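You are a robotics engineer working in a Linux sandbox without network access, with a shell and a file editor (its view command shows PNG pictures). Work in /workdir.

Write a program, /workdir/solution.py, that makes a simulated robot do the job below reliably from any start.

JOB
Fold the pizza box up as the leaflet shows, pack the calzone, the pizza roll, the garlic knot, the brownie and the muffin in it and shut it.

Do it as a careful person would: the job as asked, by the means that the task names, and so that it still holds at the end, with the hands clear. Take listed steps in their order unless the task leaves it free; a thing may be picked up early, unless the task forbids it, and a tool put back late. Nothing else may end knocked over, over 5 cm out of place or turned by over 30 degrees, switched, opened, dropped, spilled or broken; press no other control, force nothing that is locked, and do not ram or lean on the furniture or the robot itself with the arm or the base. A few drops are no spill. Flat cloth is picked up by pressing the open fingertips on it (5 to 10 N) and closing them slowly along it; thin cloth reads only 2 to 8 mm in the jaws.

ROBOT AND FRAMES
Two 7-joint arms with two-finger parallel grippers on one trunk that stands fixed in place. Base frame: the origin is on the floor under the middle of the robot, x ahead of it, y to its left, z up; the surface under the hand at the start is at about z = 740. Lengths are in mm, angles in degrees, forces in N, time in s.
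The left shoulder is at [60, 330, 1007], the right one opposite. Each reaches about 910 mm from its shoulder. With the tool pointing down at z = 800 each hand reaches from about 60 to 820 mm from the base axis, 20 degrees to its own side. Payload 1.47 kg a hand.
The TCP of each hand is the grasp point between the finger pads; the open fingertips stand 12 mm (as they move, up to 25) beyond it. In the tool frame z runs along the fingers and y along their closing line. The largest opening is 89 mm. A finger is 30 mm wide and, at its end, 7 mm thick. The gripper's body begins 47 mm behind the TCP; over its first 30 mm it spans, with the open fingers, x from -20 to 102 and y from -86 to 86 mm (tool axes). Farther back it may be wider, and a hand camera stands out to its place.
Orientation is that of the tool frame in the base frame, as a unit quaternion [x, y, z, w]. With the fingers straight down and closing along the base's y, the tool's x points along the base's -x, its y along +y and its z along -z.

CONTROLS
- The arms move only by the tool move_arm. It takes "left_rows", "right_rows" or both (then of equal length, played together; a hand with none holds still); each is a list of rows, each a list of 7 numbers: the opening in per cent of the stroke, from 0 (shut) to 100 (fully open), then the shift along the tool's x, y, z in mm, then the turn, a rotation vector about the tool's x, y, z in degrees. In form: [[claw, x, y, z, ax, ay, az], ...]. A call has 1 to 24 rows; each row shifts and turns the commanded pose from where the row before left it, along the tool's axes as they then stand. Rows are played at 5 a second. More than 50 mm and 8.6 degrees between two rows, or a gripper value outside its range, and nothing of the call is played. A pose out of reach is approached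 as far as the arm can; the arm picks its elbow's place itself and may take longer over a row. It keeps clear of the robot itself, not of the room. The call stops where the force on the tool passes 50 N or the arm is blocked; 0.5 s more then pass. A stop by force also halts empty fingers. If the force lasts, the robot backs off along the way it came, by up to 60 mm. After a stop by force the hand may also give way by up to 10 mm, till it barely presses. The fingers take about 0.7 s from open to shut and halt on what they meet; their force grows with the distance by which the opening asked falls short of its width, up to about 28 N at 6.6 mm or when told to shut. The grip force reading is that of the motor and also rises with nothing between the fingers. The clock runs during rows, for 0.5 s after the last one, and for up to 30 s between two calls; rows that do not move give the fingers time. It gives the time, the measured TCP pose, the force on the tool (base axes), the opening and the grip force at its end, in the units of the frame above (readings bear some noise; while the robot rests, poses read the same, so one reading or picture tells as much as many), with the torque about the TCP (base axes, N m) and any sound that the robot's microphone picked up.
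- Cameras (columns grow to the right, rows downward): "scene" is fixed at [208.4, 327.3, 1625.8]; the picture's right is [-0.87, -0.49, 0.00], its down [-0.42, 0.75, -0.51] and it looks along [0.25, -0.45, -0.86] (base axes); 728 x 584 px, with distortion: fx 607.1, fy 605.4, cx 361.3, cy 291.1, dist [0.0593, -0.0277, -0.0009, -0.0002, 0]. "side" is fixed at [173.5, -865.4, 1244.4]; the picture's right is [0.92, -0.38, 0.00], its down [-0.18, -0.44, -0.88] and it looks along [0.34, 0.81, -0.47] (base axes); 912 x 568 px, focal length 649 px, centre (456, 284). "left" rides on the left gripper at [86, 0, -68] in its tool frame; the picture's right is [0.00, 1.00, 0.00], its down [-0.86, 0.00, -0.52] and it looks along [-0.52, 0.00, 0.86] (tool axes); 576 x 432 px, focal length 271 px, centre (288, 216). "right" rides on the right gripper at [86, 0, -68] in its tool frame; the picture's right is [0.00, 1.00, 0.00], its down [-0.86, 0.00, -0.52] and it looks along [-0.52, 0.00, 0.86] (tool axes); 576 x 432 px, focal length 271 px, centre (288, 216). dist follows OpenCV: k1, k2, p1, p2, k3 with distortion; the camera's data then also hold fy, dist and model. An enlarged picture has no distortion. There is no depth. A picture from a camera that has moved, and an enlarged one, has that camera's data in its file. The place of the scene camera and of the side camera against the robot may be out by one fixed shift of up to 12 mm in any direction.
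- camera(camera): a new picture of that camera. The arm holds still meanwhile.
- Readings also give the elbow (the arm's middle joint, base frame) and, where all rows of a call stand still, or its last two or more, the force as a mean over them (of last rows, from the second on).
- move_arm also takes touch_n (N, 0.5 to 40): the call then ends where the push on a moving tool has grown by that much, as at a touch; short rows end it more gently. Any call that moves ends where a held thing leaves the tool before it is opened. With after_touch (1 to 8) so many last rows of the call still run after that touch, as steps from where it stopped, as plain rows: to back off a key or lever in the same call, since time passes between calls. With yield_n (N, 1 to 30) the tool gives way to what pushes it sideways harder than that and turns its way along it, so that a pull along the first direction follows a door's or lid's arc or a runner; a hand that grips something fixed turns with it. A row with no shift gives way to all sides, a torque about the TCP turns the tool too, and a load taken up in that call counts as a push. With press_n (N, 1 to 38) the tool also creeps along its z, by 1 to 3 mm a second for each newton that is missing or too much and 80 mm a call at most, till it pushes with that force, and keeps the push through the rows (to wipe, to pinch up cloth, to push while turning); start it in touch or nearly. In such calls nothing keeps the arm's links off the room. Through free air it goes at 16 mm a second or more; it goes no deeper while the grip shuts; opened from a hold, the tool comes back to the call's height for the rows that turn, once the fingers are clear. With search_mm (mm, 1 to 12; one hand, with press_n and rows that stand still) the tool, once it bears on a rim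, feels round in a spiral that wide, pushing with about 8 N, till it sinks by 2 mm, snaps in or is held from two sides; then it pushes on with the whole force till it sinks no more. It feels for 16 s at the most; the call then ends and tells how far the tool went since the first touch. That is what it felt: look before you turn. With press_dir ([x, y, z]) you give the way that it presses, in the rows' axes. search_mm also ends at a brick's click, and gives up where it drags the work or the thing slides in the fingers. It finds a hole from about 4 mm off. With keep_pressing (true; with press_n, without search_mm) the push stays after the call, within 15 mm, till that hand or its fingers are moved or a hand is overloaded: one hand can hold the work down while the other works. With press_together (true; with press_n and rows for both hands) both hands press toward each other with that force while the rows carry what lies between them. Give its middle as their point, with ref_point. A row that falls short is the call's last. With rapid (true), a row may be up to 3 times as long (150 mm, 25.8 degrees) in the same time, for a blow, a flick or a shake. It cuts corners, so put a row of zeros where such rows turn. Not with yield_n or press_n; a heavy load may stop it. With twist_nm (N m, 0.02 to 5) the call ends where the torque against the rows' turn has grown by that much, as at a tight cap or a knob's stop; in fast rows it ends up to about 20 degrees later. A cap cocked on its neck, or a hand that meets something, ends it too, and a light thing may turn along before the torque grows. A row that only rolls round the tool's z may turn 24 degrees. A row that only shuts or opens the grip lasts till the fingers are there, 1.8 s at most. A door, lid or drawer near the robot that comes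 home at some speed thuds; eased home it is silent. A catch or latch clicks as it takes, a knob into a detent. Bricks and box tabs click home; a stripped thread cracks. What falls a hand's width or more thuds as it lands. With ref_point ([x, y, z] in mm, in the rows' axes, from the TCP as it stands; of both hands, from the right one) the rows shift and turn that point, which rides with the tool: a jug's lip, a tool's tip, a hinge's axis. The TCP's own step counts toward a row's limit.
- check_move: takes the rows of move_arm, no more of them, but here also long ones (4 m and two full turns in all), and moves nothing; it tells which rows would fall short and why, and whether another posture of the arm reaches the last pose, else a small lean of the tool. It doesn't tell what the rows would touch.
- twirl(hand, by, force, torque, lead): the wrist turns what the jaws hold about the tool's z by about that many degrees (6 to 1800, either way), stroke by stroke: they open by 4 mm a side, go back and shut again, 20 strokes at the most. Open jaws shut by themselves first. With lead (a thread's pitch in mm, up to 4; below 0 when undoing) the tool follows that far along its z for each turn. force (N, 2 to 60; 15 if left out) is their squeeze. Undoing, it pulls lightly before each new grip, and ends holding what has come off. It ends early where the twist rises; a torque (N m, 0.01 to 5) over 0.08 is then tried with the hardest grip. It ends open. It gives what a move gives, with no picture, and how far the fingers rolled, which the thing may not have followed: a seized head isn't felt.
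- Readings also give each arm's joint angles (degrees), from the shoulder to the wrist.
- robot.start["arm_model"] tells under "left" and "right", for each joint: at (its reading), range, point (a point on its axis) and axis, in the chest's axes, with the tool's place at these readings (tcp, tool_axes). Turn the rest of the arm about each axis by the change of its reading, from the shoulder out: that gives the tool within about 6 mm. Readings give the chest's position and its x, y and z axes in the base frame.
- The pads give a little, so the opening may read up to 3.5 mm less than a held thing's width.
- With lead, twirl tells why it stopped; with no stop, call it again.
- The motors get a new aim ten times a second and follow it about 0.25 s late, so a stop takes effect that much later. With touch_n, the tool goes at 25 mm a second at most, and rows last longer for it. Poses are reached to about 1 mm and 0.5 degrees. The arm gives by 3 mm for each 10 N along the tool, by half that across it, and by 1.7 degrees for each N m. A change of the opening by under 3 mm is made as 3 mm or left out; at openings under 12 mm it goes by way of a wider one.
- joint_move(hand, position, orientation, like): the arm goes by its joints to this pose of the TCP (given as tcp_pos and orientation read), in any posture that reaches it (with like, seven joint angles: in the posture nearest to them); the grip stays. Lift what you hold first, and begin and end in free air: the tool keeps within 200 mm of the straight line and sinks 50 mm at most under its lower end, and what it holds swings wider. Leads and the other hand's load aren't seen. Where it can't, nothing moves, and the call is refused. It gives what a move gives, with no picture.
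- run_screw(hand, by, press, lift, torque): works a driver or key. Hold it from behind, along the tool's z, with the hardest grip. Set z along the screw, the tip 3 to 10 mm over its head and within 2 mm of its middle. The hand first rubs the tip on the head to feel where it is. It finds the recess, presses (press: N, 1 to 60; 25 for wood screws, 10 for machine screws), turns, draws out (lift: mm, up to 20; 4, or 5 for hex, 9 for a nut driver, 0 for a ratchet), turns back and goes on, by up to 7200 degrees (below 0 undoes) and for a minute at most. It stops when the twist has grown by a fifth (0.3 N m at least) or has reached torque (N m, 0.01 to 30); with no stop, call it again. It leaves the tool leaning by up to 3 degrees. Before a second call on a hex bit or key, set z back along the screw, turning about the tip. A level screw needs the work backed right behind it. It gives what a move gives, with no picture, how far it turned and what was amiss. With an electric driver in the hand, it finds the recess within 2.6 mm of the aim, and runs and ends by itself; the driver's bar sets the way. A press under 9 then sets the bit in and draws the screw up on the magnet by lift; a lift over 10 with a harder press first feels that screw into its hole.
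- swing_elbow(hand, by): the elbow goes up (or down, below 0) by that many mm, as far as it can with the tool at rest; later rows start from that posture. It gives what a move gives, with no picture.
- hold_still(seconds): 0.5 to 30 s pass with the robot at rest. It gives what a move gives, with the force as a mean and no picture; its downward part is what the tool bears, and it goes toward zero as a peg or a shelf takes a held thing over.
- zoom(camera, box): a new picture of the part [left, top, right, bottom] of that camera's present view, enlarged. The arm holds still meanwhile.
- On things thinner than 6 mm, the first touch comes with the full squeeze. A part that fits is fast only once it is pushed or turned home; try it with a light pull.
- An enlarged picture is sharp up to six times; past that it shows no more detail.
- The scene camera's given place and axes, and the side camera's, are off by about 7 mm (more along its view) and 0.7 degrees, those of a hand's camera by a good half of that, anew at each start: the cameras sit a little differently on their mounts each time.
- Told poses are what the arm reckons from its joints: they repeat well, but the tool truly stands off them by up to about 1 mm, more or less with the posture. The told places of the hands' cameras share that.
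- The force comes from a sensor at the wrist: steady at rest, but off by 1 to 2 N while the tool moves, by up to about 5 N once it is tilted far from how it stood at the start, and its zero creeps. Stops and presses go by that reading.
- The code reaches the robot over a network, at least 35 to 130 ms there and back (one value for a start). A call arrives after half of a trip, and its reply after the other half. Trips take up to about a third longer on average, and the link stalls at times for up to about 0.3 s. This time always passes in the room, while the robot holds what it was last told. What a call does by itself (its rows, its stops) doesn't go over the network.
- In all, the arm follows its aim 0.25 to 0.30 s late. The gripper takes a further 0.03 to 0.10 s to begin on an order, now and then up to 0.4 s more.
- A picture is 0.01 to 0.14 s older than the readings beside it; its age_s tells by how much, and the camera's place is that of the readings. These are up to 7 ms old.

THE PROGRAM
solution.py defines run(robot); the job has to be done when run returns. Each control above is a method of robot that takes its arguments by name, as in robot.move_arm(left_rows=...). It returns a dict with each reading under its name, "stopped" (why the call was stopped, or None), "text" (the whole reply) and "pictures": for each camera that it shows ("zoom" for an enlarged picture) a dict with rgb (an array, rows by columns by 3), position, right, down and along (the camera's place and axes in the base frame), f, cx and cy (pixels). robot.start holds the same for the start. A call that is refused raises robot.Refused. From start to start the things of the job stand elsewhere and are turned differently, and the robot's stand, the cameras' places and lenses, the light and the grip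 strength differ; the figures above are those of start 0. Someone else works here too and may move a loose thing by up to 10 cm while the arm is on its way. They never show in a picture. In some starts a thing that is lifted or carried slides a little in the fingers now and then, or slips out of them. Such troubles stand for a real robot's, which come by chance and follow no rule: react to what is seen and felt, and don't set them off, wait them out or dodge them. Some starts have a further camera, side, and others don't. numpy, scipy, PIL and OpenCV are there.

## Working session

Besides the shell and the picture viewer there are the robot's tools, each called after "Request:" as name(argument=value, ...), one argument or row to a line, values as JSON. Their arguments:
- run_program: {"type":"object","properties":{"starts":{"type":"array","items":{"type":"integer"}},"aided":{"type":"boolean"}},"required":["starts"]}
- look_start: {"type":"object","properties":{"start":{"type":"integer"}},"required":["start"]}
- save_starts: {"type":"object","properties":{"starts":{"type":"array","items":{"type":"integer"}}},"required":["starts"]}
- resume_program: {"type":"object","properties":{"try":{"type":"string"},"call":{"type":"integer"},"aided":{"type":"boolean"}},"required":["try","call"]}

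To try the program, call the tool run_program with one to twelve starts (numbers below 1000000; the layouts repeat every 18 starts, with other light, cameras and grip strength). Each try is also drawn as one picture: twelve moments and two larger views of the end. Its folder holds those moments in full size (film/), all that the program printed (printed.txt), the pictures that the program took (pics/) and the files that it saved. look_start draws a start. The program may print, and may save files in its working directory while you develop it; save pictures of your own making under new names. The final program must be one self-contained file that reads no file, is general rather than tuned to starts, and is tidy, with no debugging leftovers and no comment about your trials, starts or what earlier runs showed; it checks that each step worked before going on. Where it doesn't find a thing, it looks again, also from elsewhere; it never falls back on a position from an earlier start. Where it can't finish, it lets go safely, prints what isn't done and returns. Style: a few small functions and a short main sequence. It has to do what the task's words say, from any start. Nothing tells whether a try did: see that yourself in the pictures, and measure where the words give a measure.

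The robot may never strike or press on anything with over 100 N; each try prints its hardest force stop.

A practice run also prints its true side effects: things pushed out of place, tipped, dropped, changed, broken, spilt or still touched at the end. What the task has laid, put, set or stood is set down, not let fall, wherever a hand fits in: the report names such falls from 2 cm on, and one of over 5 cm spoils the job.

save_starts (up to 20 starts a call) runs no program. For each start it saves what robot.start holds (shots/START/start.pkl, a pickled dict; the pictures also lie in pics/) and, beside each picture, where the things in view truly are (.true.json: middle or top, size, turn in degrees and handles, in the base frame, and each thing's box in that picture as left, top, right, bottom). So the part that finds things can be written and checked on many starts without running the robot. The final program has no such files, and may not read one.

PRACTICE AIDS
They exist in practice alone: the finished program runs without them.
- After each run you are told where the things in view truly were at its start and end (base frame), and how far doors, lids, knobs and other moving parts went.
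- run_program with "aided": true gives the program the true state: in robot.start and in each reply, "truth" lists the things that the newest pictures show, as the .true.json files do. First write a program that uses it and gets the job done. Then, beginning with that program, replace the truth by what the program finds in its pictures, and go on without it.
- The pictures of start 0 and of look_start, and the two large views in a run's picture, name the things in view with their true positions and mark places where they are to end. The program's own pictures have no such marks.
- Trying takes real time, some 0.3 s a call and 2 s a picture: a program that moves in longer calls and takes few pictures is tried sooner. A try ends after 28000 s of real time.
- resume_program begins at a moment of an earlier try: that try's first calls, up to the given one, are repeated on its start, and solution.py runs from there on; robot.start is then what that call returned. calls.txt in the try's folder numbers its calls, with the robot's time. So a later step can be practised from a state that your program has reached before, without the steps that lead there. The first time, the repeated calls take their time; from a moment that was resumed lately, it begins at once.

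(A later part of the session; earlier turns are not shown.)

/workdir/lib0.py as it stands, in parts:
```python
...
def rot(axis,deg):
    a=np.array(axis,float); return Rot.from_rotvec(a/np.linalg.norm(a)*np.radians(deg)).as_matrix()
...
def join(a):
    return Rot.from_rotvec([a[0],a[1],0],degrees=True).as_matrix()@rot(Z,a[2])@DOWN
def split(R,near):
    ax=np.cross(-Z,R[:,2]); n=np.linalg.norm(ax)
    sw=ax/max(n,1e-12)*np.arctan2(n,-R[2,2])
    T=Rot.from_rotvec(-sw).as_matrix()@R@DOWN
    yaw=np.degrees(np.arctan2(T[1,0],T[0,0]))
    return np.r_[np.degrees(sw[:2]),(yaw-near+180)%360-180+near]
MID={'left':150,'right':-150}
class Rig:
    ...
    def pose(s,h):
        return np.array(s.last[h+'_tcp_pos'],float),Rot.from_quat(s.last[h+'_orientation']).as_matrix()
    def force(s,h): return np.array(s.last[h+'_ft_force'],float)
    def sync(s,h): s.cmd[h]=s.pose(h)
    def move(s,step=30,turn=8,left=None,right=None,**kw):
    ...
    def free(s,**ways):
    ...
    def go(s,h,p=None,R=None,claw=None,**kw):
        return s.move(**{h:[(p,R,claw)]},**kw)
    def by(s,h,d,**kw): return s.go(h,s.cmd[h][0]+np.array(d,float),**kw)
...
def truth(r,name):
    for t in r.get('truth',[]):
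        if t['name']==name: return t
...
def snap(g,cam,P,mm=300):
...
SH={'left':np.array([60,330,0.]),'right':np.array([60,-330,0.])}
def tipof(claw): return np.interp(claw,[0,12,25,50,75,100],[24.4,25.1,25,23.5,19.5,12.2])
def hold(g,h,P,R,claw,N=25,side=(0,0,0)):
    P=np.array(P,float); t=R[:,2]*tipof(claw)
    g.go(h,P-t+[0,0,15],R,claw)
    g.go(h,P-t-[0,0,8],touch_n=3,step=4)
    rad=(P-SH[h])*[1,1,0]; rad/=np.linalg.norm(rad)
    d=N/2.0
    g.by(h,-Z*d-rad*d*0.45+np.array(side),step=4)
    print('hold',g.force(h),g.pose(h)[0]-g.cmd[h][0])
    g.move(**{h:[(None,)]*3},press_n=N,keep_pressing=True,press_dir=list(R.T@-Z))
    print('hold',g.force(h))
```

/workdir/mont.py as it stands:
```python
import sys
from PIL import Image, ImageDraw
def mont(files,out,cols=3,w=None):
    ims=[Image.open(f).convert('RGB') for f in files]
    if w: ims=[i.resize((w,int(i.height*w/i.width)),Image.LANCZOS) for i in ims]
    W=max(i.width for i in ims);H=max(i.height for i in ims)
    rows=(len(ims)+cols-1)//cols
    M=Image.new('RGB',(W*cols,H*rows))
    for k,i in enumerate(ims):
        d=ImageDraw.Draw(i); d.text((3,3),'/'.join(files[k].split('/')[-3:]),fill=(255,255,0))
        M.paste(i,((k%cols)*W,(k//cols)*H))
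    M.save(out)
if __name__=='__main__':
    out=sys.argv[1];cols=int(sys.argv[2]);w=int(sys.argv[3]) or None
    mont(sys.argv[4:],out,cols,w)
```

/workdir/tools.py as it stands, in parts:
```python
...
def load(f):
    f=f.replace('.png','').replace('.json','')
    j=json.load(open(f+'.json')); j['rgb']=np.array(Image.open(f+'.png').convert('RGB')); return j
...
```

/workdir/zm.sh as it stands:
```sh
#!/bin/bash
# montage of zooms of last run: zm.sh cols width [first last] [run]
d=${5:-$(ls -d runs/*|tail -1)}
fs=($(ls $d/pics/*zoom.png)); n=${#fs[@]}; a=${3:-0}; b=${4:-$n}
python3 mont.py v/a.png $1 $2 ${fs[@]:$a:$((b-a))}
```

View /workdir/v/a.png

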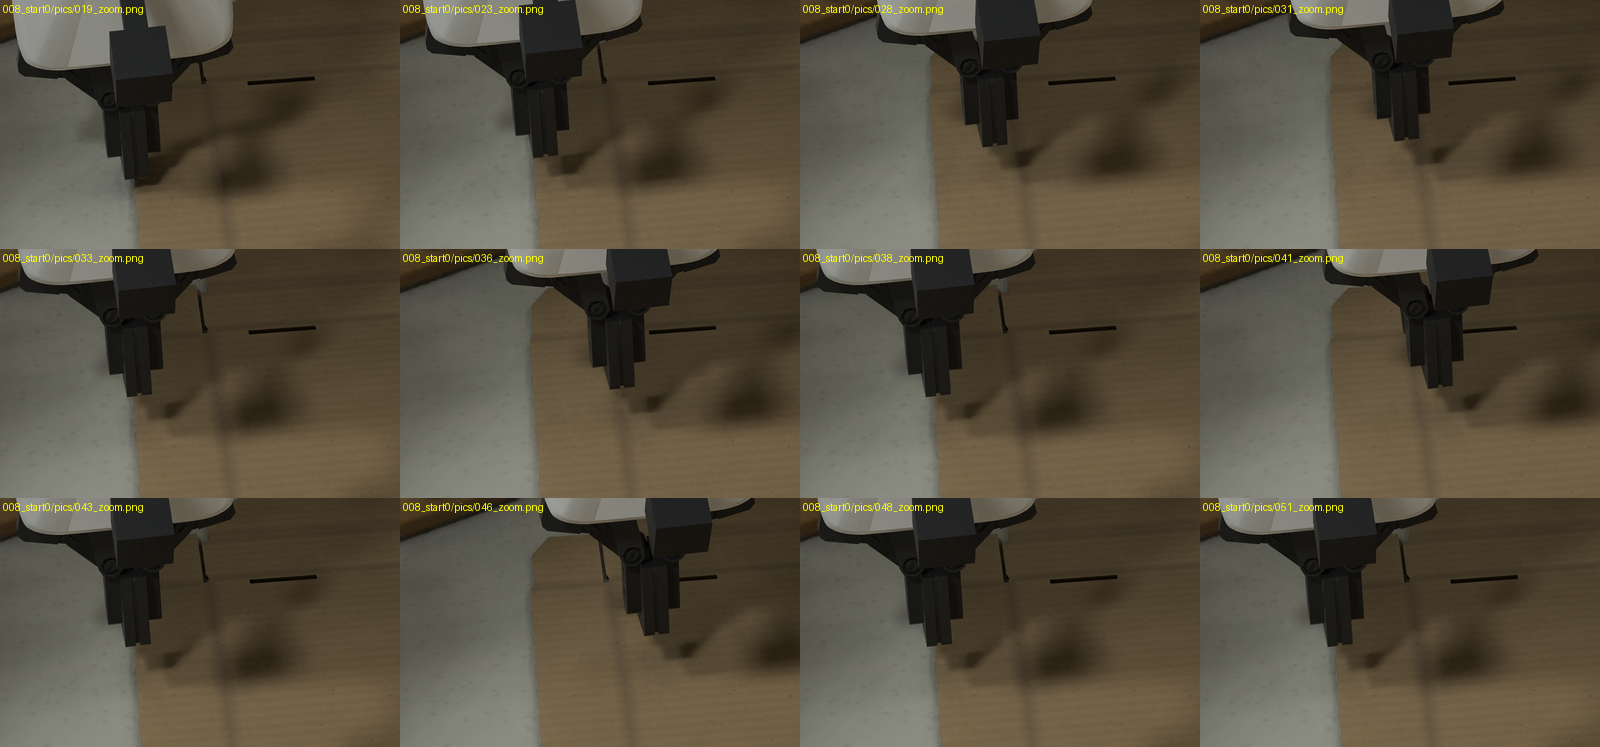

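```bash
cd /workdir
python3 - <<'EOF'
s=open('lib0.py').read()
s=s[:s.index("def hold(")]+'''def hold(g,h,P,R,claw,N=22,side=(0,0,0)):
    P=np.array(P,float); t=R[:,2]*tipof(claw)
    g.free(**{h:[(P-t+[0,0,15],R,claw)]}); F0=g.force(h)
    g.go(h,P-t-[0,0,8],touch_n=3,step=4)
    rad=(P-SH[h])*[1,1,0]; rad/=np.linalg.norm(rad)
    d=N/2.6
    g.by(h,-Z*d-rad*d*0.45,step=4)
    for k in range(2):
        F=g.force(h)-F0; print('hold',F,g.pose(h)[0]-g.cmd[h][0])
        g.by(h,(F-[0,0,N]-np.array(side))/3.)
    print('hold',g.force(h)-F0,g.pose(h)[0]-g.cmd[h][0])
'''
open('lib0.py','w').write(s)
EOF
cat > e6.py <<'EOF'
def run(robot):
    g=Rig(robot)
    b=truth(robot.start,'pizza box'); yaw=b['yaw']-180; C=np.array([*b['centre'][:2],740]);B=rot(Z,yaw)
    W=lambda *p:C+B@p
    def sh(tag,h='right'):
        print(tag,B.T@(g.pose(h)[0]-C),'e',B.T@(g.pose(h)[0]-g.cmd[h][0]),'F',B.T@g.force(h),'L',round(g.force('left')[2]))
    Rl=B@join([-30,0,270]); Rr=B@join([0,0,0])
    g.free(left=[(W(0,80,130),Rl,60)],right=[(W(-152,0,100),Rr,0)])
    g.go('right',W(-152,0,40)); g.go('right',W(-152,0,18),touch_n=2,step=4); z0=g.cmd['right'][0][2]-740
    hold(g,'left',W(0,20,6),Rl,60)
    g.go('right',W(-152,0,z0-1)); sh('down')
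    g.go('right',W(-138,0,z0-0.5),step=3); sh('push')
    for a in (4,8,12,16,22,30):
        t=np.radians(a)
        g.go('right',W(-138+41*(1-np.cos(t)),0,z0+1+41*np.sin(t)),step=2); sh(str(a))
        if a in (12,30): snap(g,'scene',W(-100,0,20),200)
    for u in (-122,-114,-108):
        g.go('right',W(u,-30,50),step=6); sh(str(u))
    snap(g,'scene',W(-100,0,20),200)
    for u in (-102,-94,-86,-78):
        g.go('right',W(u,-40,52),step=3); sh(str(u)); snap(g,'scene',W(-100,0,20),200)
        g.go('right',W(-140,-40,52),step=10); snap(g,'scene',W(-100,0,20),200)
    robot.hold_still(seconds=10); snap(g,'scene',W(-100,0,20),200)
EOF
cat lib0.py e6.py > solution.py
```

```text
(no output)
```

Request:
run_program(
  starts=[3],
  aided=true,
)

```text
start 3: the program ran to its end; ended at 73 s after 54 calls; force stops 1, the hardest at 50 N; side effects: none; picture: runs/009_start3/film.png
truly, at the start (base frame, mm): pizza box middle [438.0, -147.0, 741.0], turned 179.0 degrees; calzone middle [314.0, 191.0, 764.0], turned -82.0 degrees; pizza box inside top [438.0, -149.0, 743.0], turned 179.0 degrees; pizza roll middle [415.0, 209.0, 763.0], turned -82.0 degrees; garlic knot middle [516.0, 223.0, 763.0], turned -82.0 degrees; brownie middle [374.0, 130.0, 763.0], turned -82.0 degrees; muffin middle [475.0, 145.0, 766.0], turned -82.0 degrees; pizza box front wall middle [440.0, -31.0, 741.0], turned to -0.0 degrees (shut 90.0, open 0.0); pizza box right front ear middle [329.0, -28.0, 741.0], turned to -0.0 degrees (shut 90.0, open 0.0); pizza box wall top middle [440.0, -7.0, 741.0], turned to 0.0 degrees (shut 90.0, open 0.0); pizza box right side middle [328.0, -146.0, 741.0], turned to 0.0 degrees (shut 90.0, open 0.0); bread board middle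 [420.0, 173.0, 746.0], turned -82.0 degrees; pizza box inner wall middle [440.0, 18.0, 741.0], turned to 0.0 degrees (shut 90.0, open 0.0); pizza box left front ear middle [550.0, -31.0, 741.0], turned to -0.0 degrees (shut 90.0, open 0.0); dishtowel middle [677.0, 156.0, 768.0], its own corners [[634.0, 176.0, 741.0], [664.0, 237.0, 766.0], [632.0, 220.0, 768.0], [717.0, 38.0, 754.0]], 16% lying open; pizza box left side middle [549.0, -149.0, 741.0], turned to 0.0 degrees (shut 90.0, open 0.0)
truly, at the end (base frame, mm): pizza box middle [447.0, -149.0, 742.0], turned 178.0 degrees; calzone middle [314.0, 191.0, 764.0], turned -82.0 degrees; pizza box inside top [447.0, -150.0, 743.0], turned 178.0 degrees; pizza roll middle [415.0, 209.0, 763.0], turned -82.0 degrees; garlic knot middle [516.0, 223.0, 763.0], turned -82.0 degrees; brownie middle [374.0, 130.0, 763.0], turned -82.0 degrees; muffin middle [475.0, 145.0, 766.0], turned -82.0 degrees; pizza box right side middle [336.0, -145.0, 742.0], turned to -0.0 degrees (shut 90.0, open 0.0); pizza box right back ear middle [333.0, -260.0, 742.0], turned to 0.0 degrees (shut 90.0, open 0.0); pizza box right front ear middle [340.0, -27.0, 742.0], turned to 0.0 degrees (shut 90.0, open 0.0); pizza box back wall middle [444.0, -264.0, 742.0], turned to -0.0 degrees (shut 90.0, open 0.0); bread board middle [420.0, 173.0, 746.0], turned -82.0 degrees; pizza box right lid wing middle [339.0, -374.0, 742.0], turned to 0.0 degrees (shut 90.0, open 0.0); pizza box front wall middle [451.0, -33.0, 742.0], turned to 0.0 degrees (shut 90.0, open 0.0); pizza box wall top middle [451.0, -8.0, 742.0], turned to -0.0 degrees (shut 90.0, open 0.0); pizza box lid middle [440.0, -375.0, 742.0], turned to 0.0 degrees (shut 90.0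, open 0.0)
truly, parts that move: pizza box front wall turns from 90 (shut) to 0 (open) degrees: -0 at the start, -0 to -0 on the way, 0 at the end; pizza box right front ear turns from 90 (shut) to 0 (open) degrees: -0 at the start, -0 to -0 on the way, 0 at the end; pizza box wall top turns from 90 (shut) to 0 (open) degrees: 0 at the start, 0 to 0 on the way, -0 at the end; pizza box right side turns from 90 (shut) to 0 (open) degrees: 0 at the start, 0 to 0 on the way, -0 at the end; pizza box inner wall turns from 90 (shut) to 0 (open) degrees: 0 at the start, 0 to 0 on the way, -0 at the end; pizza box left front ear turns from 90 (shut) to 0 (open) degrees: -0 at the start, -0 to -0 on the way, -0 at the end; pizza box left side turns from 90 (shut) to 0 (open) degrees: 0 at the start, 0 to 0 on the way, 0 at the end; pizza box right back ear turns from 90 (shut) to 0 (open) degrees: 0 at the start, 0 to 0 on the way, 0 at the end
TXT 
SHORT left [ 39.7 325.2 144.7] 137.7 [-127.0, -103.7, 35.5, 111.4, 88.3, 149.6, 175.1]
SHORT right [ 77.6  54.7 184.3] 1.0 [42.7, -17.6, -3.8, 125.4, -1.2, 72.3, -140.5]
SHORT left [ 39.7 325.2 144.8] 137.8 [-127.0, -103.7, 35.5, 111.3, 88.3, 149.6, 175.1]
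SHORT right [ 72.4  50.7 173.1] 1.0 [42.7, -18.6, -3.8, 128.1, -1.3, 70.5, -140.5]
SHORT left [ 39.7 325.2 144.8] 137.8 [-127.0, -103.7, 35.5, 111.3, 88.3, 149.6, 175.1]
SHORT right [ 68.   47.9 161.8] 0.5 [42.6, -19.3, -3.6, 130.6, -1.3, 68.8, -139.9]
SHORT left [ 40.  375.  233.8] 138.2 [-128.5, -104.9, 34.0, 111.6, 89.5, 151.2, 175.4]
SHORT left [ 40.  375.  233.8] 138.2 [-128.5, -104.9, 34.1, 111.6, 89.5, 151.3, 175.4]
SHORT left [ 40.  375.  233.8] 138.2 [-128.5, -104.9, 34.1, 111.6, 89.5, 151.3, 175.4]
hold [-0.2 -0.4 -0.2] [  8.5 324.6 193.3]
hold [-0.2  0.1  0. ] [  7.5 325.1 193.9]
hold [-0.5 -0.2 -0.3] [  6.1 325.5 193.5]
down [-151.4    0.3   24.7] e [0.6 0.3 1.2] F [ 0.2 -0.5  3.6] L 0
push [-138.2    0.9   24.7] e [-0.2  0.9  0.7] F [-2.5 -0.3  4.7] L 0
4 [-138.1    0.3   28.4] e [-0.2  0.3  0. ] F [0.1 0.1 0.2] L 0
8 [-138.2    0.5   30.9] e [-0.6  0.5 -0.3] F [0.2 0.1 0. ] L 0
12 [-136.5    0.6   34.5] e [0.6 0.6 0.5] F [ 0.1 -0.2  0.2] L 0
    ([447.0, -149.0, 742.0], 178.0, 0) {}
16 [-136.8    0.9   36.4] e [-0.4  0.9 -0.4] F [ 0.1 -0.1  0.1] L 0
22 [-134.2    0.7   41.7] e [0.8 0.7 0.8] F [0.5 0.2 0.1] L 0
30 [-132.4    0.8   45.7] e [ 0.1  0.8 -0.3] F [0.2 0.  0. ] L 0
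    ([447.0, -149.0, 742.0], 178.0, 0) {}
-122 [-122.2  -29.5   50.3] e [-0.2  0.5  0.3] F [ 0.2 -0.2  0.4] L 0
-114 [-114.1  -29.5   50.3] e [-0.1  0.5  0.3] F [ 0.3  0.  -0.2] L 0
-108 [-107.8  -29.3   50.4] e [0.2 0.7 0.4] F [0.3 0.3 0.2] L 0
    ([447.0, -149.0, 742.0], 178.0, 0) {}
-102 [-101.2  -39.6   52.7] e [0.8 0.4 0.7] F [ 0.3 -0.1  0.2] L 0
    ([447.0, -149.0, 742.0], 178.0, 0) {}
    ([447.0, -149.0, 742.0], 178.0, 0) {}
-94 [-93.9 -38.8  52.7] e [0.1 1.2 0.7] F [0.2 0.2 0.4] L 0
    ([447.0, -149.0, 742.0], 178.0, 0) {}
    ([447.0, -149.0, 742.0], 178.0, 0) {}
-86 [-85.5 -38.3  52.5] e [0.5 1.7 0.5] F [ 0.6 -0.2  0.5] L 0
    ([447.0, -149.0, 742.0], 178.0, 0) {}
    ([447.0, -149.0, 742.0], 178.0, 0) {}
-78 [-76.3 -38.   52.1] e [1.7 2.  0.1] F [ 0.5 -0.1  0.3] L 0
    ([447.0, -149.0, 742.0], 178.0, 0) {}
    ([447.0, -149.0, 742.0], 178.0, 0) {}
    ([447.0, -149.0, 742.0], 178.0, 0) {}
```

```bash
cd /workdir; d=$(ls -d runs/*|tail -1); grep -E 'TXT|SHORT' $d/printed.txt; ./zm.sh 4 400
```

```text
TXT 
SHORT left [ 39.7 325.2 144.7] 137.7 [-127.0, -103.7, 35.5, 111.4, 88.3, 149.6, 175.1]
SHORT right [ 77.6  54.7 184.3] 1.0 [42.7, -17.6, -3.8, 125.4, -1.2, 72.3, -140.5]
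SHORT left [ 39.7 325.2 144.8] 137.8 [-127.0, -103.7, 35.5, 111.3, 88.3, 149.6, 175.1]
SHORT right [ 72.4  50.7 173.1] 1.0 [42.7, -18.6, -3.8, 128.1, -1.3, 70.5, -140.5]
SHORT left [ 39.7 325.2 144.8] 137.8 [-127.0, -103.7, 35.5, 111.3, 88.3, 149.6, 175.1]
SHORT right [ 68.   47.9 161.8] 0.5 [42.6, -19.3, -3.6, 130.6, -1.3, 68.8, -139.9]
SHORT left [ 40.  375.  233.8] 138.2 [-128.5, -104.9, 34.0, 111.6, 89.5, 151.2, 175.4]
SHORT left [ 40.  375.  233.8] 138.2 [-128.5, -104.9, 34.1, 111.6, 89.5, 151.3, 175.4]
SHORT left [ 40.  375.  233.8] 138.2 [-128.5, -104.9, 34.1, 111.6, 89.5, 151.3, 175.4]
```

View /workdir/v/a.png

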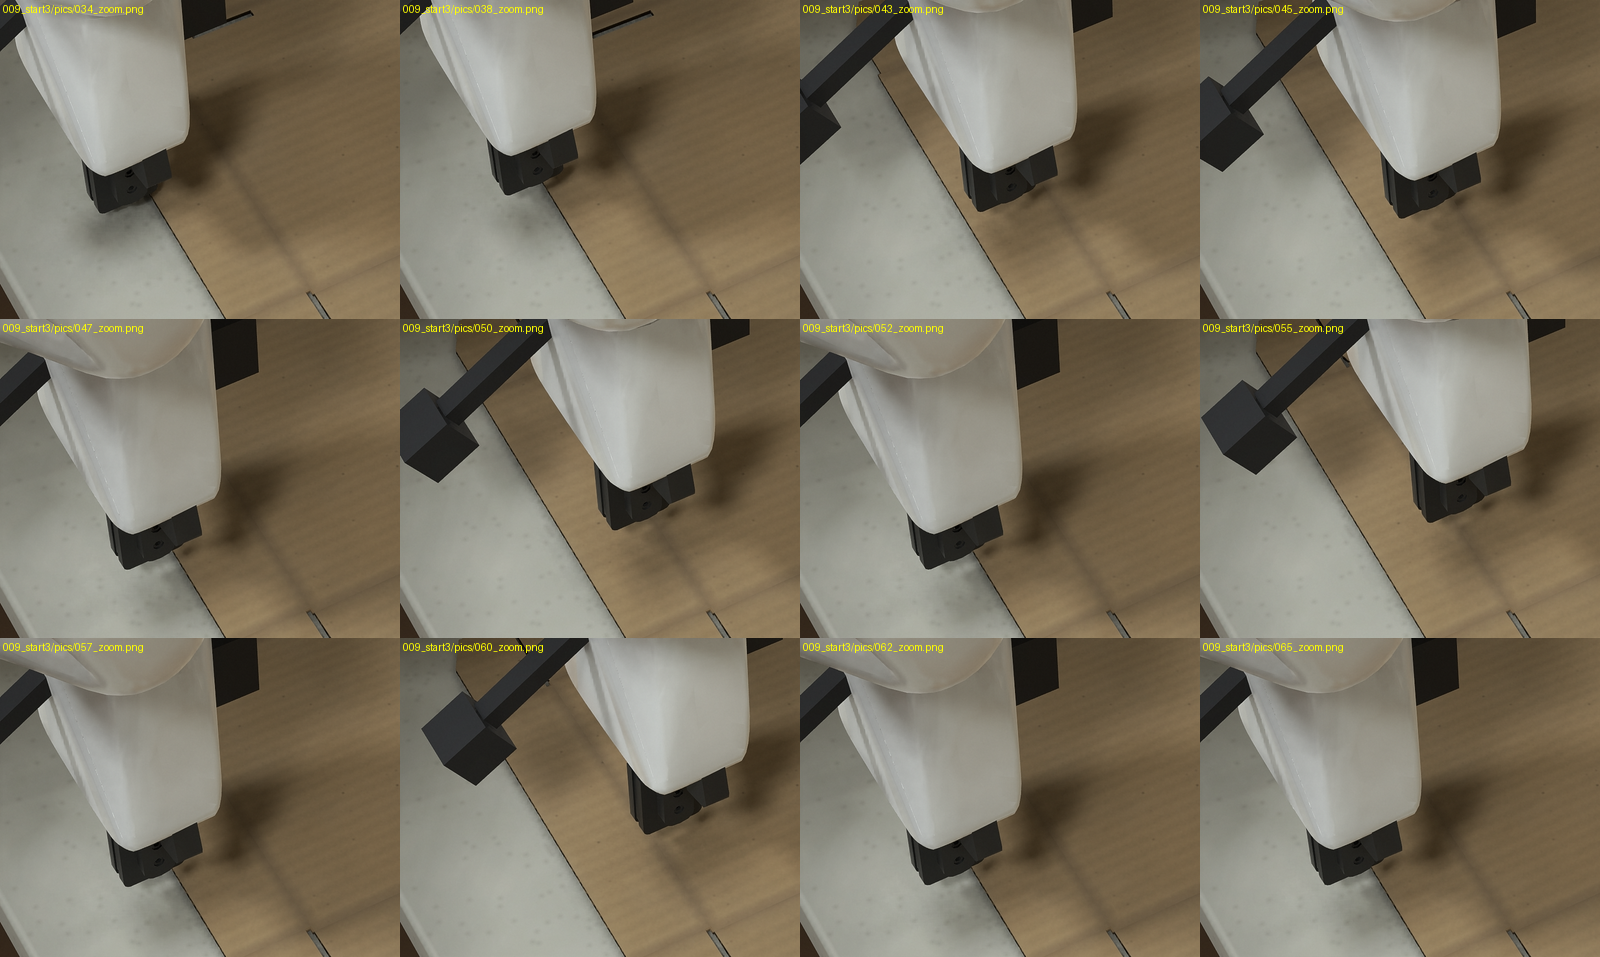

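```bash
cd /workdir; python3 - <<'EOF'
import pickle,numpy as np
np.set_printoptions(precision=0,suppress=True,linewidth=200)
for s in range(18):
    d=pickle.load(open(f'shots/{s}/start.pkl','rb'))
    print(s,np.array(d['left_joint angles']),np.array(d['right_joint angles']),d['left_orientation'],d['right_orientation'],d['arm_model']['left']['axis'][0],d['arm_model']['left']['point'][0])
EOF
```

```text
0 [  32.  -22.  -18.  130.   -7.   71. -163.] [  83.  -18.  -50.  116.  -14.   76. -142.] [0.0, 1.0, 0.0, 0.0] [-0.001, 1.0, 0.0, 0.0] [0.0, 0.0, -1.0] [60.0, 330.0, 0.0]
1 [  53.  -27.  -42.  123.  -18.   78. -162.] [   6.    8.   24.  105.   -3.   68. -149.] [-0.001, 1.0, 0.0, 0.0] [-0.001, 1.0, 0.0, 0.0] [0.0, 0.0, -1.0] [60.0, 330.0, 0.0]
2 [  64.  -23.  -42.  114.  -15.   84. -154.] [  83.  -19.  -50.  118.  -15.   76. -141.] [-0.001, 1.0, 0.0, -0.001] [0.0, 1.0, -0.001, -0.001] [0.0, 0.0, -1.0] [60.0, 330.0, 0.0]
3 [-82. -32.  65. 112.  29.  83. 156.] [  43.  -13.   -4.  113.   -1.   80. -141.] [0.001, 1.0, 0.001, 0.001] [0.0, 1.0, 0.0, 0.0] [0.0, 0.0, -1.0] [60.0, 330.0, 0.0]
4 [  66.  -44.  -37.  126.  -25.   92. -143.] [   6.    9.   24.   98.   -4.   74. -149.] [-0.001, 1.0, 0.0, -0.001] [-0.001, 1.0, -0.001, 0.0] [0.0, 0.0, -1.0] [60.0, 330.0, 0.0]
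5 [ 109.  -46.  -82.  103.  -46.   87. -146.] [  43.   -8.  -13.  112.   -2.   76. -150.] [0.001, 1.0, 0.002, 0.0] [-0.001, 1.0, 0.0, 0.0] [0.0, 0.0, -1.0] [60.0, 330.0, 0.0]
6 [  80.  -26.  -62.  126.  -24.   69. -150.] [  83.  -21.  -50.  119.  -17.   75. -141.] [-0.002, 1.0, 0.0, 0.0] [-0.001, 1.0, 0.001, 0.001] [0.0, 0.0, -1.0] [60.0, 330.0, 0.0]
7 [  77.  -34.  -57.  129.  -30.   73. -146.] [  32.   -6.   -3.  116.   -0.   70. -151.] [-0.001, 1.0, 0.0, 0.0] [0.0, 1.0, 0.0, 0.0] [0.0, 0.0, -1.0] [60.0, 330.0, 0.0]
8 [  76.  -35.  -59.  129.  -30.   73. -148.] [  29.   -6.    1.  115.    0.   71. -150.] [-0.001, 1.0, 0.0, 0.001] [0.0, 1.0, 0.0, 0.0] [0.0, 0.0, -1.0] [60.0, 330.0, 0.0]
9 [ 110.  -44.  -86.  107.  -44.   81. -145.] [  22.   -3.    5.  108.    0.   75. -153.] [-0.001, 1.0, -0.001, 0.001] [0.0, 1.0, 0.0, 0.001] [0.0, 0.0, -1.0] [60.0, 330.0, 0.0]
10 [  68.  -24.  -39.  124.  -15.   76. -145.] [  25.   -3.    6.  115.    0.   68. -149.] [-0.001, 1.0, 0.0, 0.0] [-0.002, 1.0, 0.0, -0.001] [0.0, 0.0, -1.0] [60.0, 330.0, 0.0]
11 [  36.  -27.  -16.  125.   -8.   81. -158.] [  46.  -15.   -8.  116.   -2.   78. -141.] [0.0, 1.0, 0.0, 0.0] [0.0, 1.0, 0.0, 0.0] [0.0, 0.0, -1.0] [60.0, 330.0, 0.0]
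12 [  73.  -31.  -48.  124.  -23.   78. -146.] [  31.    1.    4.  109.    0.   70. -146.] [-0.001, 1.0, 0.0, -0.001] [0.002, 1.0, 0.003, 0.0] [0.0, 0.0, -1.0] [60.0, 330.0, 0.0]
13 [  76.  -21.  -59.  117.  -19.   74. -156.] [  83.  -19.  -50.  117.  -15.   76. -142.] [0.0, 1.0, 0.0, 0.0] [0.0, 1.0, 0.0, 0.0] [0.0, 0.0, -1.0] [60.0, 330.0, 0.0]
14 [  59.  -36.  -33.  124.  -19.   88. -148.] [  28.    0.    5.  110.    0.   70. -146.] [0.0, 1.0, 0.0, 0.0] [-0.001, 1.0, 0.0, 0.0] [0.0, 0.0, -1.0] [60.0, 330.0, 0.0]
15 [  77.  -29.  -57.  124.  -25.   74. -149.] [  62.  -22.  -23.  120.   -8.   81. -138.] [-0.001, 1.0, 0.0, 0.0] [0.0, 1.0, 0.0, -0.001] [0.0, 0.0, -1.0] [60.0, 330.0, 0.0]
16 [ 102.  -40.  -79.  103.  -39.   86. -151.] [  60.  -26.  -22.  121.  -10.   83. -139.] [-0.001, 1.0, -0.001, 0.001] [-0.001, 1.0, 0.0, 0.0] [0.0, 0.0, -1.0] [60.0, 330.0, 0.0]
17 [  78.  -29.  -61.  127.  -27.   70. -150.] [  48.  -19.  -11.  119.   -4.   80. -142.] [0.001, 1.0, 0.0, 0.002] [-0.001, 1.0, 0.001, -0.001] [0.0, 0.0, -1.0] [60.0, 330.0, 0.0]
```

```bash
cd /workdir
cat >> lib0.py <<'EOF'
def jump(g,h,p,R):
    p=np.array(p,float); d=p-SH[h]; az=np.degrees(np.arctan2(d[1],d[0])); yaw=split(R,MID[h])[2]
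    s=1 if h=='right' else -1
    like=[s*az,0,0,110,0,70,float(np.clip(-180+s*(az-yaw),-170,170))]
    r=g.robot.joint_move(hand=h,position=[float(x) for x in p],orientation=[float(x) for x in Rot.from_matrix(R).as_quat()],like=[float(x) for x in like])
    g.last={**g.last,**r}; g.sync(h)
    print('jump',h,g.pose(h)[0]-p,r[h+'_joint angles'],r['stopped'])
EOF
sed -i 's/^    g.free(left=\[(W(0,80,130)/    jump(g,"left",[400,200,950],join([0,0,270])); jump(g,"right",[350,-200,950],DOWN)\n&/' e6.py; sed -i "s/'scene'/'side'/g" e6.py; cat lib0.py e6.py > solution.py
```

```text
(no output)
```

Request:
run_program(
  starts=[12],
  aided=true,
)

```text
start 12: the program ran to its end; ended at 67 s after 42 calls; force stops 0; side effects: pizza box is still touched; picture: runs/010_start12/film.png
truly, at the start (base frame, mm): pizza box middle [486.0, -98.0, 741.0], turned 175.0 degrees; calzone middle [319.0, 189.0, 764.0], turned -85.0 degrees; pizza box inside top [486.0, -99.0, 743.0], turned 175.0 degrees; pizza roll middle [420.0, 201.0, 763.0], turned -85.0 degrees; garlic knot middle [522.0, 210.0, 763.0], turned -85.0 degrees; brownie middle [375.0, 125.0, 763.0], turned -85.0 degrees; muffin middle [477.0, 133.0, 766.0], turned -85.0 degrees; pizza box front wall middle [497.0, 18.0, 741.0], turned to -0.0 degrees (shut 90.0, open 0.0); pizza box right side middle [376.0, -87.0, 741.0], turned to 0.0 degrees (shut 90.0, open 0.0); pizza box wall top middle [499.0, 43.0, 741.0], turned to 0.0 degrees (shut 90.0, open 0.0); pizza box right front ear middle [387.0, 30.0, 741.0], turned to -0.0 degrees (shut 90.0, open 0.0); bread board middle [423.0, 165.0, 746.0], turned -85.0 degrees; pizza box inner wall middle [501.0, 67.0, 741.0], turned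 to 0.0 degrees (shut 90.0, open 0.0); pizza box left side middle [596.0, -108.0, 741.0], turned to 0.0 degrees (shut 90.0, open 0.0); pizza box back wall middle [475.0, -213.0, 741.0], turned to -0.0 degrees (shut 90.0, open 0.0); pizza box left front ear middle [607.0, 10.0, 741.0], turned to -0.0 degrees (shut 90.0, open 0.0)
truly, at the end (base frame, mm): pizza box middle [489.0, -98.0, 741.0], turned 175.0 degrees; calzone middle [319.0, 189.0, 764.0], turned -85.0 degrees; pizza box inside top [489.0, -100.0, 743.0], turned 175.0 degrees; pizza roll middle [420.0, 201.0, 763.0], turned -85.0 degrees; garlic knot middle [522.0, 210.0, 763.0], turned -85.0 degrees; brownie middle [375.0, 125.0, 763.0], turned -85.0 degrees; muffin middle [477.0, 133.0, 766.0], turned -85.0 degrees; pizza box right side middle [379.0, -88.0, 742.0], turned to 0.2 degrees (shut 90.0, open 0.0); pizza box front wall middle [499.0, 17.0, 741.0], turned to 0.0 degrees (shut 90.0, open 0.0); pizza box right back ear middle [369.0, -203.0, 742.0], turned to 0.1 degrees (shut 90.0, open 0.0); pizza box wall top middle [502.0, 42.0, 742.0], turned to -0.0 degrees (shut 90.0, open 0.0); pizza box left side middle [600.0, -108.0, 742.0], turned to 0.0 degrees (shut 90.0, open 0.0); pizza box inner wall middle [504.0, 66.0, 742.0], turned to -0.0 degrees (shut 90.0, open 0.0); pizza box right front ear middle [390.0, 29.0, 742.0], turned to 0.0 degrees (shut 90.0, open 0.0); pizza box left front ear middle [610.0, 10.0, 742.0], turned to 0.0 degrees (shut 90.0, open 0.0); pizza box back wall middle [479.0, -213.0, 741.0], turned to 0.0 degrees (shut 90.0, open 0.0)
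truly, parts that move: pizza box front wall turns from 90 (shut) to 0 (open) degrees: -0 at the start, -0 to -0 on the way, 0 at the end; pizza box right side turns from 90 (shut) to 0 (open) degrees: 0 at the start, 0 to 7.4 on the way, 0.2 at the end; pizza box wall top turns from 90 (shut) to 0 (open) degrees: 0 at the start, 0 to 0 on the way, -0 at the end; pizza box right front ear turns from 90 (shut) to 0 (open) degrees: -0 at the start, -0 to -0 on the way, 0 at the end; pizza box inner wall turns from 90 (shut) to 0 (open) degrees: 0 at the start, 0 to 0 on the way, -0 at the end; pizza box left side turns from 90 (shut) to 0 (open) degrees: 0 at the start, 0 to 0 on the way, 0 at the end; pizza box back wall turns from 90 (shut) to 0 (open) degrees: -0 at the start, -0 to -0 on the way, 0 at the end; pizza box left front ear turns from 90 (shut) to 0 (open) degrees: -0 at the start, -0 to -0 on the way, 0 at the end
jump left [0.1 0.  0.1] [4.0, -20.2, 15.7, 139.3, 6.0, 60.2, 105.9] None
jump right [-0.4 -0.6 -0.3] [44.3, -31.2, -18.2, 147.2, -10.5, 62.7, -146.8] None
TXT 
hold [ 0.3 -1.7 10.9] [ 2.3 -2.7  8. ]
hold [-2.5  1.  16.9] [ 2.5 -2.1 11.3]
hold [-2.8  1.4 20.8] [ 3.4 -2.4 13. ]
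down [-152.3    0.3   24.7] e [-0.3  0.3  0.9] F [ 0.3 -0.3  1.9] L 21
push [-143.6    0.1   25. ] e [-5.6  0.1  0.7] F [-11.    1.    6.9] L 19
4 [-142.7   -0.6   26.3] e [-4.8 -0.6 -2.4] F [-7.5  2.3 -1. ] L 18
8 [-142.5   -0.5   29. ] e [-4.9 -0.5 -2.5] F [-6.5  2.  -2. ] L 19
12 [-142.1   -0.9   31.4] e [-5.  -0.9 -2.9] F [-6.3  0.8 -2.4] L 18
    ([489.0, -98.0, 741.0], 175.0, 0) {'right side': 7.4}
16 [-136.7   -0.2   36.8] e [-0.3 -0.2 -0.3] F [0.  0.  0.1] L 18
22 [-135.     0.    41.7] e [-0.   0.   0.5] F [ 0.1  0.1 -0.3] L 18
30 [-133.2    0.8   47.1] e [-0.7  0.8  0.8] F [-0.1  0.1 -0.2] L 18
    ([489.0, -98.0, 741.0], 175.0, 0) {}
-122 [-121.8  -29.6   50.5] e [0.2 0.4 0.5] F [-0.1  0.1  0. ] L 19
-114 [-113.9  -30.2   50.3] e [ 0.1 -0.2  0.3] F [-0.   0.2 -0.4] L 19
-108 [-108.5  -30.2   49.9] e [-0.5 -0.2 -0.1] F [-0.   0.2 -0.1] L 19
    ([489.0, -98.0, 741.0], 175.0, 0) {}
-102 [-102.2  -39.7   52.1] e [-0.2  0.3  0.1] F [-0.   0.2 -0.1] L 19
    ([489.0, -98.0, 741.0], 175.0, 0) {}
    ([489.0, -98.0, 741.0], 175.0, 0) {}
-94 [-93.7 -39.9  52.1] e [0.3 0.1 0.1] F [ 0.2  0.2 -0.1] L 19
    ([489.0, -98.0, 741.0], 175.0, 0) {}
    ([489.0, -98.0, 741.0], 175.0, 0) {}
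-86 [-85.7 -39.8  52.5] e [0.3 0.2 0.5] F [-0.1 -0.  -0.1] L 19
    ([489.0, -98.0, 741.0], 175.0, 0) {}
    ([489.0, -98.0, 741.0], 175.0, 0) {}
-78 [-76.5 -40.3  52.5] e [ 1.5 -0.3  0.5] F [-0.   0.4 -0.1] L 19
    ([489.0, -98.0, 741.0], 175.0, 0) {}
    ([489.0, -98.0, 741.0], 175.0, 0) {}
    ([489.0, -98.0, 741.0], 175.0, 0) {}
```

```bash
cd /workdir; d=$(ls -d runs/*|tail -1); grep -E 'TXT|SHORT' $d/printed.txt; ./zm.sh 4 400
```

```text
TXT 
```

View /workdir/v/a.png

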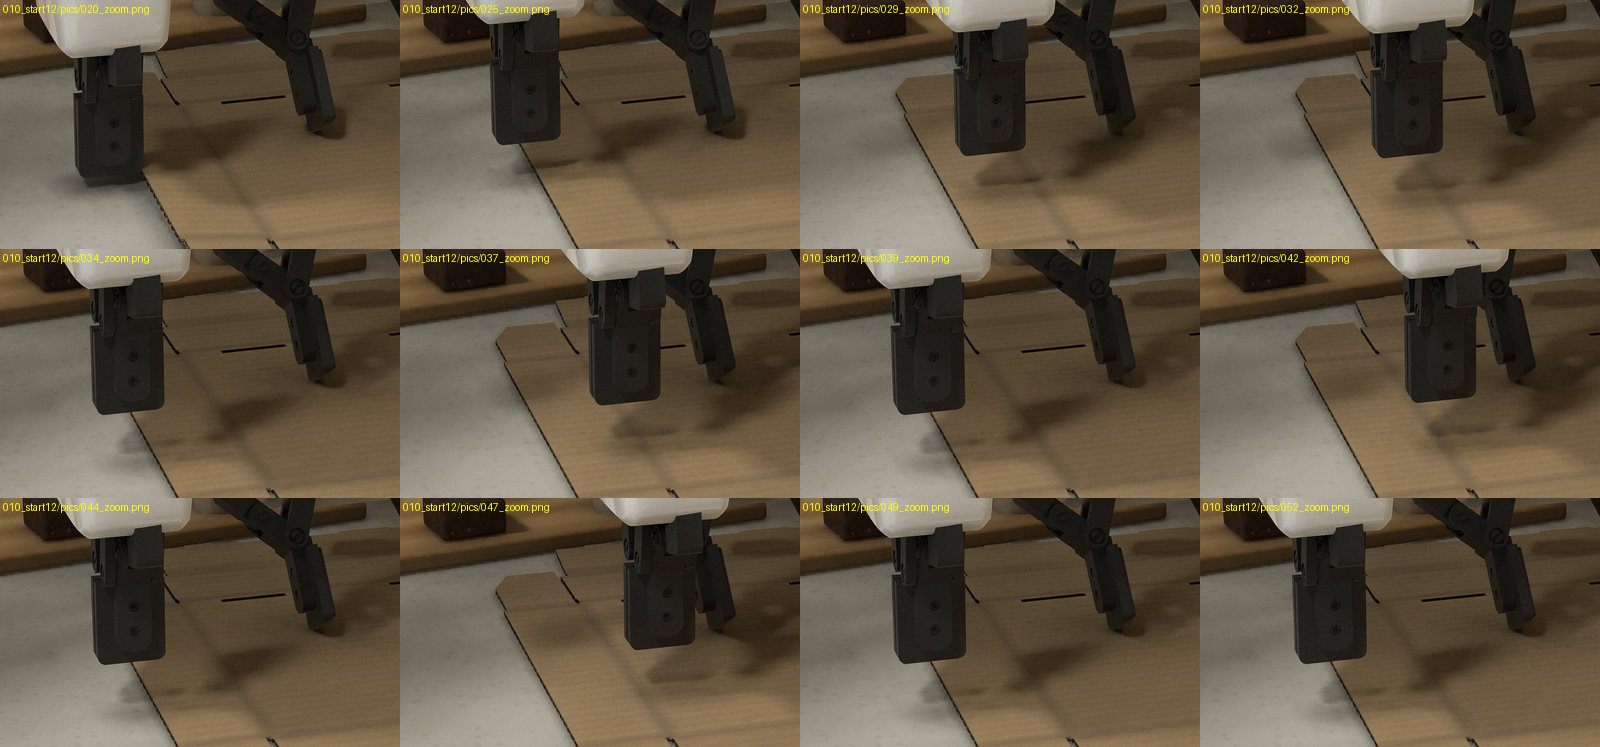

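```bash
cd /workdir; python3 - <<'EOF'
s=open('e6.py').read()
a=s.index("    g.go('right',W(-138,0,z0-0.5)"); b=s.index("    for u in (-122")
s=s[:a]+'''    g.go('right',W(-134,0,z0-0.5),step=3); sh('push')
    arc=lambda a,p:(W(-145+p+41*(1-np.cos(np.radians(a))),0,z0+2+41*np.sin(np.radians(a))),)
    g.move(right=[arc(4,13),arc(10,15),arc(16,15),arc(22,13)],step=6); sh('22')
    snap(g,'side',W(-100,0,20),200)
    g.move(right=[arc(30,10),arc(36,8)],step=6); sh('36')
    snap(g,'side',W(-100,0,20),200)
'''+s[b:].replace("(-122,-114,-108)","(-118,-112,-106)")
s=s.replace("Rl,60)\n","Rl,60,30)\n")
open('e6.py','w').write(s)
s=open('lib0.py').read()
s=s.replace("d=N/2.6","d=N/1.8").replace("/3.)","/2.5)")
open('lib0.py','w').write(s)
EOF
cat lib0.py e6.py > solution.py
```

```text
(no output)
```

Request:
run_program(
  starts=[12],
  aided=true,
)

```text
start 12: the program ran to its end; ended at 65 s after 38 calls; force stops 1, the hardest at 50 N; side effects: pizza box is still touched; picture: runs/011_start12/film.png
truly, at the start (base frame, mm): pizza box middle [486.0, -98.0, 741.0], turned 175.0 degrees; calzone middle [319.0, 189.0, 764.0], turned -85.0 degrees; pizza box inside top [486.0, -99.0, 743.0], turned 175.0 degrees; pizza roll middle [420.0, 201.0, 763.0], turned -85.0 degrees; garlic knot middle [522.0, 210.0, 763.0], turned -85.0 degrees; brownie middle [375.0, 125.0, 763.0], turned -85.0 degrees; muffin middle [477.0, 133.0, 766.0], turned -85.0 degrees; pizza box front wall middle [497.0, 18.0, 741.0], turned to -0.0 degrees (shut 90.0, open 0.0); pizza box right side middle [376.0, -87.0, 741.0], turned to 0.0 degrees (shut 90.0, open 0.0); pizza box wall top middle [499.0, 43.0, 741.0], turned to 0.0 degrees (shut 90.0, open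 0.0); pizza box right front ear middle [387.0, 30.0, 741.0], turned to -0.0 degrees (shut 90.0, open 0.0); bread board middle [423.0, 165.0, 746.0], turned -85.0 degrees; pizza box inner wall middle [501.0, 67.0, 741.0], turned to 0.0 degrees (shut 90.0, open 0.0); pizza box left side middle [596.0, -108.0, 741.0], turned to 0.0 degrees (shut 90.0, open 0.0); pizza box back wall middle [475.0, -213.0, 741.0], turned to -0.0 degrees (shut 90.0, open 0.0); pizza box left front ear middle [607.0, 10.0, 741.0], turned to -0.0 degrees (shut 90.0, open 0.0)
truly, at the end (base frame, mm): pizza box middle [494.0, -99.0, 741.0], turned 176.0 degrees; calzone middle [319.0, 189.0, 764.0], turned -85.0 degrees; pizza box inside top [494.0, -100.0, 743.0], turned 176.0 degrees; pizza roll middle [420.0, 201.0, 763.0], turned -85.0 degrees; garlic knot middle [522.0, 210.0, 763.0], turned -85.0 degrees; brownie middle [375.0, 125.0, 763.0], turned -85.0 degrees; muffin middle [477.0, 133.0, 766.0], turned -85.0 degrees; pizza box right side middle [384.0, -91.0, 742.0], turned to 0.9 degrees (shut 90.0, open 0.0); pizza box front wall middle [502.0, 17.0, 742.0], turned to 0.3 degrees (shut 90.0, open 0.0); pizza box right back ear middle [376.0, -206.0, 742.0], turned to 0.1 degrees (shut 90.0, open 0.0); pizza box wall top middle [504.0, 42.0, 742.0], turned to -0.0 degrees (shut 90.0, open 0.0); pizza box left side middle [604.0, -107.0, 742.0], turned to 0.1 degrees (shut 90.0, open 0.0); pizza box inner wall middle [506.0, 66.0, 742.0], turned to -0.0 degrees (shut 90.0, open 0.0); pizza box right front ear middle [392.0, 27.0, 742.0], turned to 0.1 degrees (shut 90.0, open 0.0); pizza box back wall middle [486.0, -214.0, 741.0], turned to 0.0 degrees (shut 90.0, open 0.0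); pizza box left front ear middle [613.0, 11.0, 742.0], turned to 0.2 degrees (shut 90.0, open 0.0)
truly, parts that move: pizza box front wall turns from 90 (shut) to 0 (open) degrees: -0 at the start, -0 to 0.3 on the way, 0.3 at the end; pizza box right side turns from 90 (shut) to 0 (open) degrees: 0 at the start, 0 to 1 on the way, 0.9 at the end; pizza box wall top turns from 90 (shut) to 0 (open) degrees: 0 at the start, 0 to 0 on the way, -0 at the end; pizza box right front ear turns from 90 (shut) to 0 (open) degrees: -0 at the start, -0 to 0.1 on the way, 0.1 at the end; pizza box inner wall turns from 90 (shut) to 0 (open) degrees: 0 at the start, 0 to 0 on the way, -0 at the end; pizza box left side turns from 90 (shut) to 0 (open) degrees: 0 at the start, 0 to 0.1 on the way, 0.1 at the end; pizza box back wall turns from 90 (shut) to 0 (open) degrees: -0 at the start, -0 to -0 on the way, 0 at the end; pizza box left front ear turns from 90 (shut) to 0 (open) degrees: -0 at the start, -0 to 0.3 on the way, 0.2 at the end
jump left [ 0.2 -0.2  0.4] [3.6, -19.9, 16.1, 139.0, 6.1, 60.6, 105.9] None
jump right [-0.3 -0.3 -0.6] [44.5, -30.9, -18.4, 147.0, -10.4, 62.9, -146.7] None
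TXT 
hold [-0.4 -3.2 21.5] [ 3.9 -5.5 15.3]
hold [-3.6  1.5 29.3] [ 4.1 -4.1 18.6]
hold [-1.7  0.2 28.1] [ 5.4 -4.7 18.8]
down [-151.8   -0.    24.7] e [ 0.2 -0.   1. ] F [ 0.9 -0.1  1.6] L 28
push [-142.6   -0.7   24.9] e [-8.6 -0.7  0.7] F [-16.3   0.1   7.1] L 26
STOP stopped in row 2 (left hand): the force on the tool passed its limit at 50 N (the readings are from after the stop); the commanded pose is now the measured one
22 [-141.3   -1.1   25.6] e [0. 0. 0.] F [ 0.  -0.1 -0.1] L 3
    ([493.0, -98.0, 741.0], 176.0, 0) {'right side': 1.0}
36 [-128.9    0.4   49.6] e [ 0.2  0.4 -1.2] F [-0.   0.1 -0.2] L 5
    ([494.0, -98.0, 741.0], 176.0, 0) {'right side': 1.0}
-118 [-117.5  -29.5   49.3] e [ 0.5  0.5 -0.7] F [ 0.1  0.2 -0.1] L 5
-112 [-112.4  -30.3   49.4] e [-0.4 -0.3 -0.6] F [-0.1  0.3 -0.2] L 5
-106 [-105.9  -29.7   49.4] e [ 0.1  0.3 -0.6] F [-0.2  0.1  0.1] L 4
    ([494.0, -99.0, 741.0], 176.0, 0) {'right side': 1.0}
-102 [-101.8  -39.7   51.7] e [ 0.2  0.3 -0.3] F [-0.1 -0.  -0.2] L 5
    ([494.0, -99.0, 741.0], 176.0, 0) {'right side': 1.0}
    ([494.0, -99.0, 741.0], 176.0, 0) {'right side': 1.0}
-94 [-93.5 -39.7  51.2] e [ 0.5  0.3 -0.8] F [-0.   0.1  0.1] L 5
    ([494.0, -99.0, 741.0], 176.0, 0) {'right side': 1.0}
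    ([494.0, -99.0, 741.0], 176.0, 0) {'right side': 1.0}
-86 [-85.4 -39.1  50.7] e [ 0.6  0.9 -1.3] F [-0.1 -0.  -0.2] L 5
    ([494.0, -99.0, 741.0], 176.0, 0) {'right side': 1.0}
    ([494.0, -99.0, 741.0], 176.0, 0) {'right side': 1.0}
-78 [-76.4 -39.5  49.2] e [ 1.6  0.5 -2.8] F [-0.1  0.1 -0.1] L 5
    ([494.0, -99.0, 741.0], 176.0, 0) {'right side': 1.0}
    ([494.0, -99.0, 741.0], 176.0, 0) {'right side': 0.9}
    ([494.0, -99.0, 741.0], 176.0, 0) {'right side': 0.9}
```

```bash
cd /workdir; ./zm.sh 4 400
```

```text
(no output)
```

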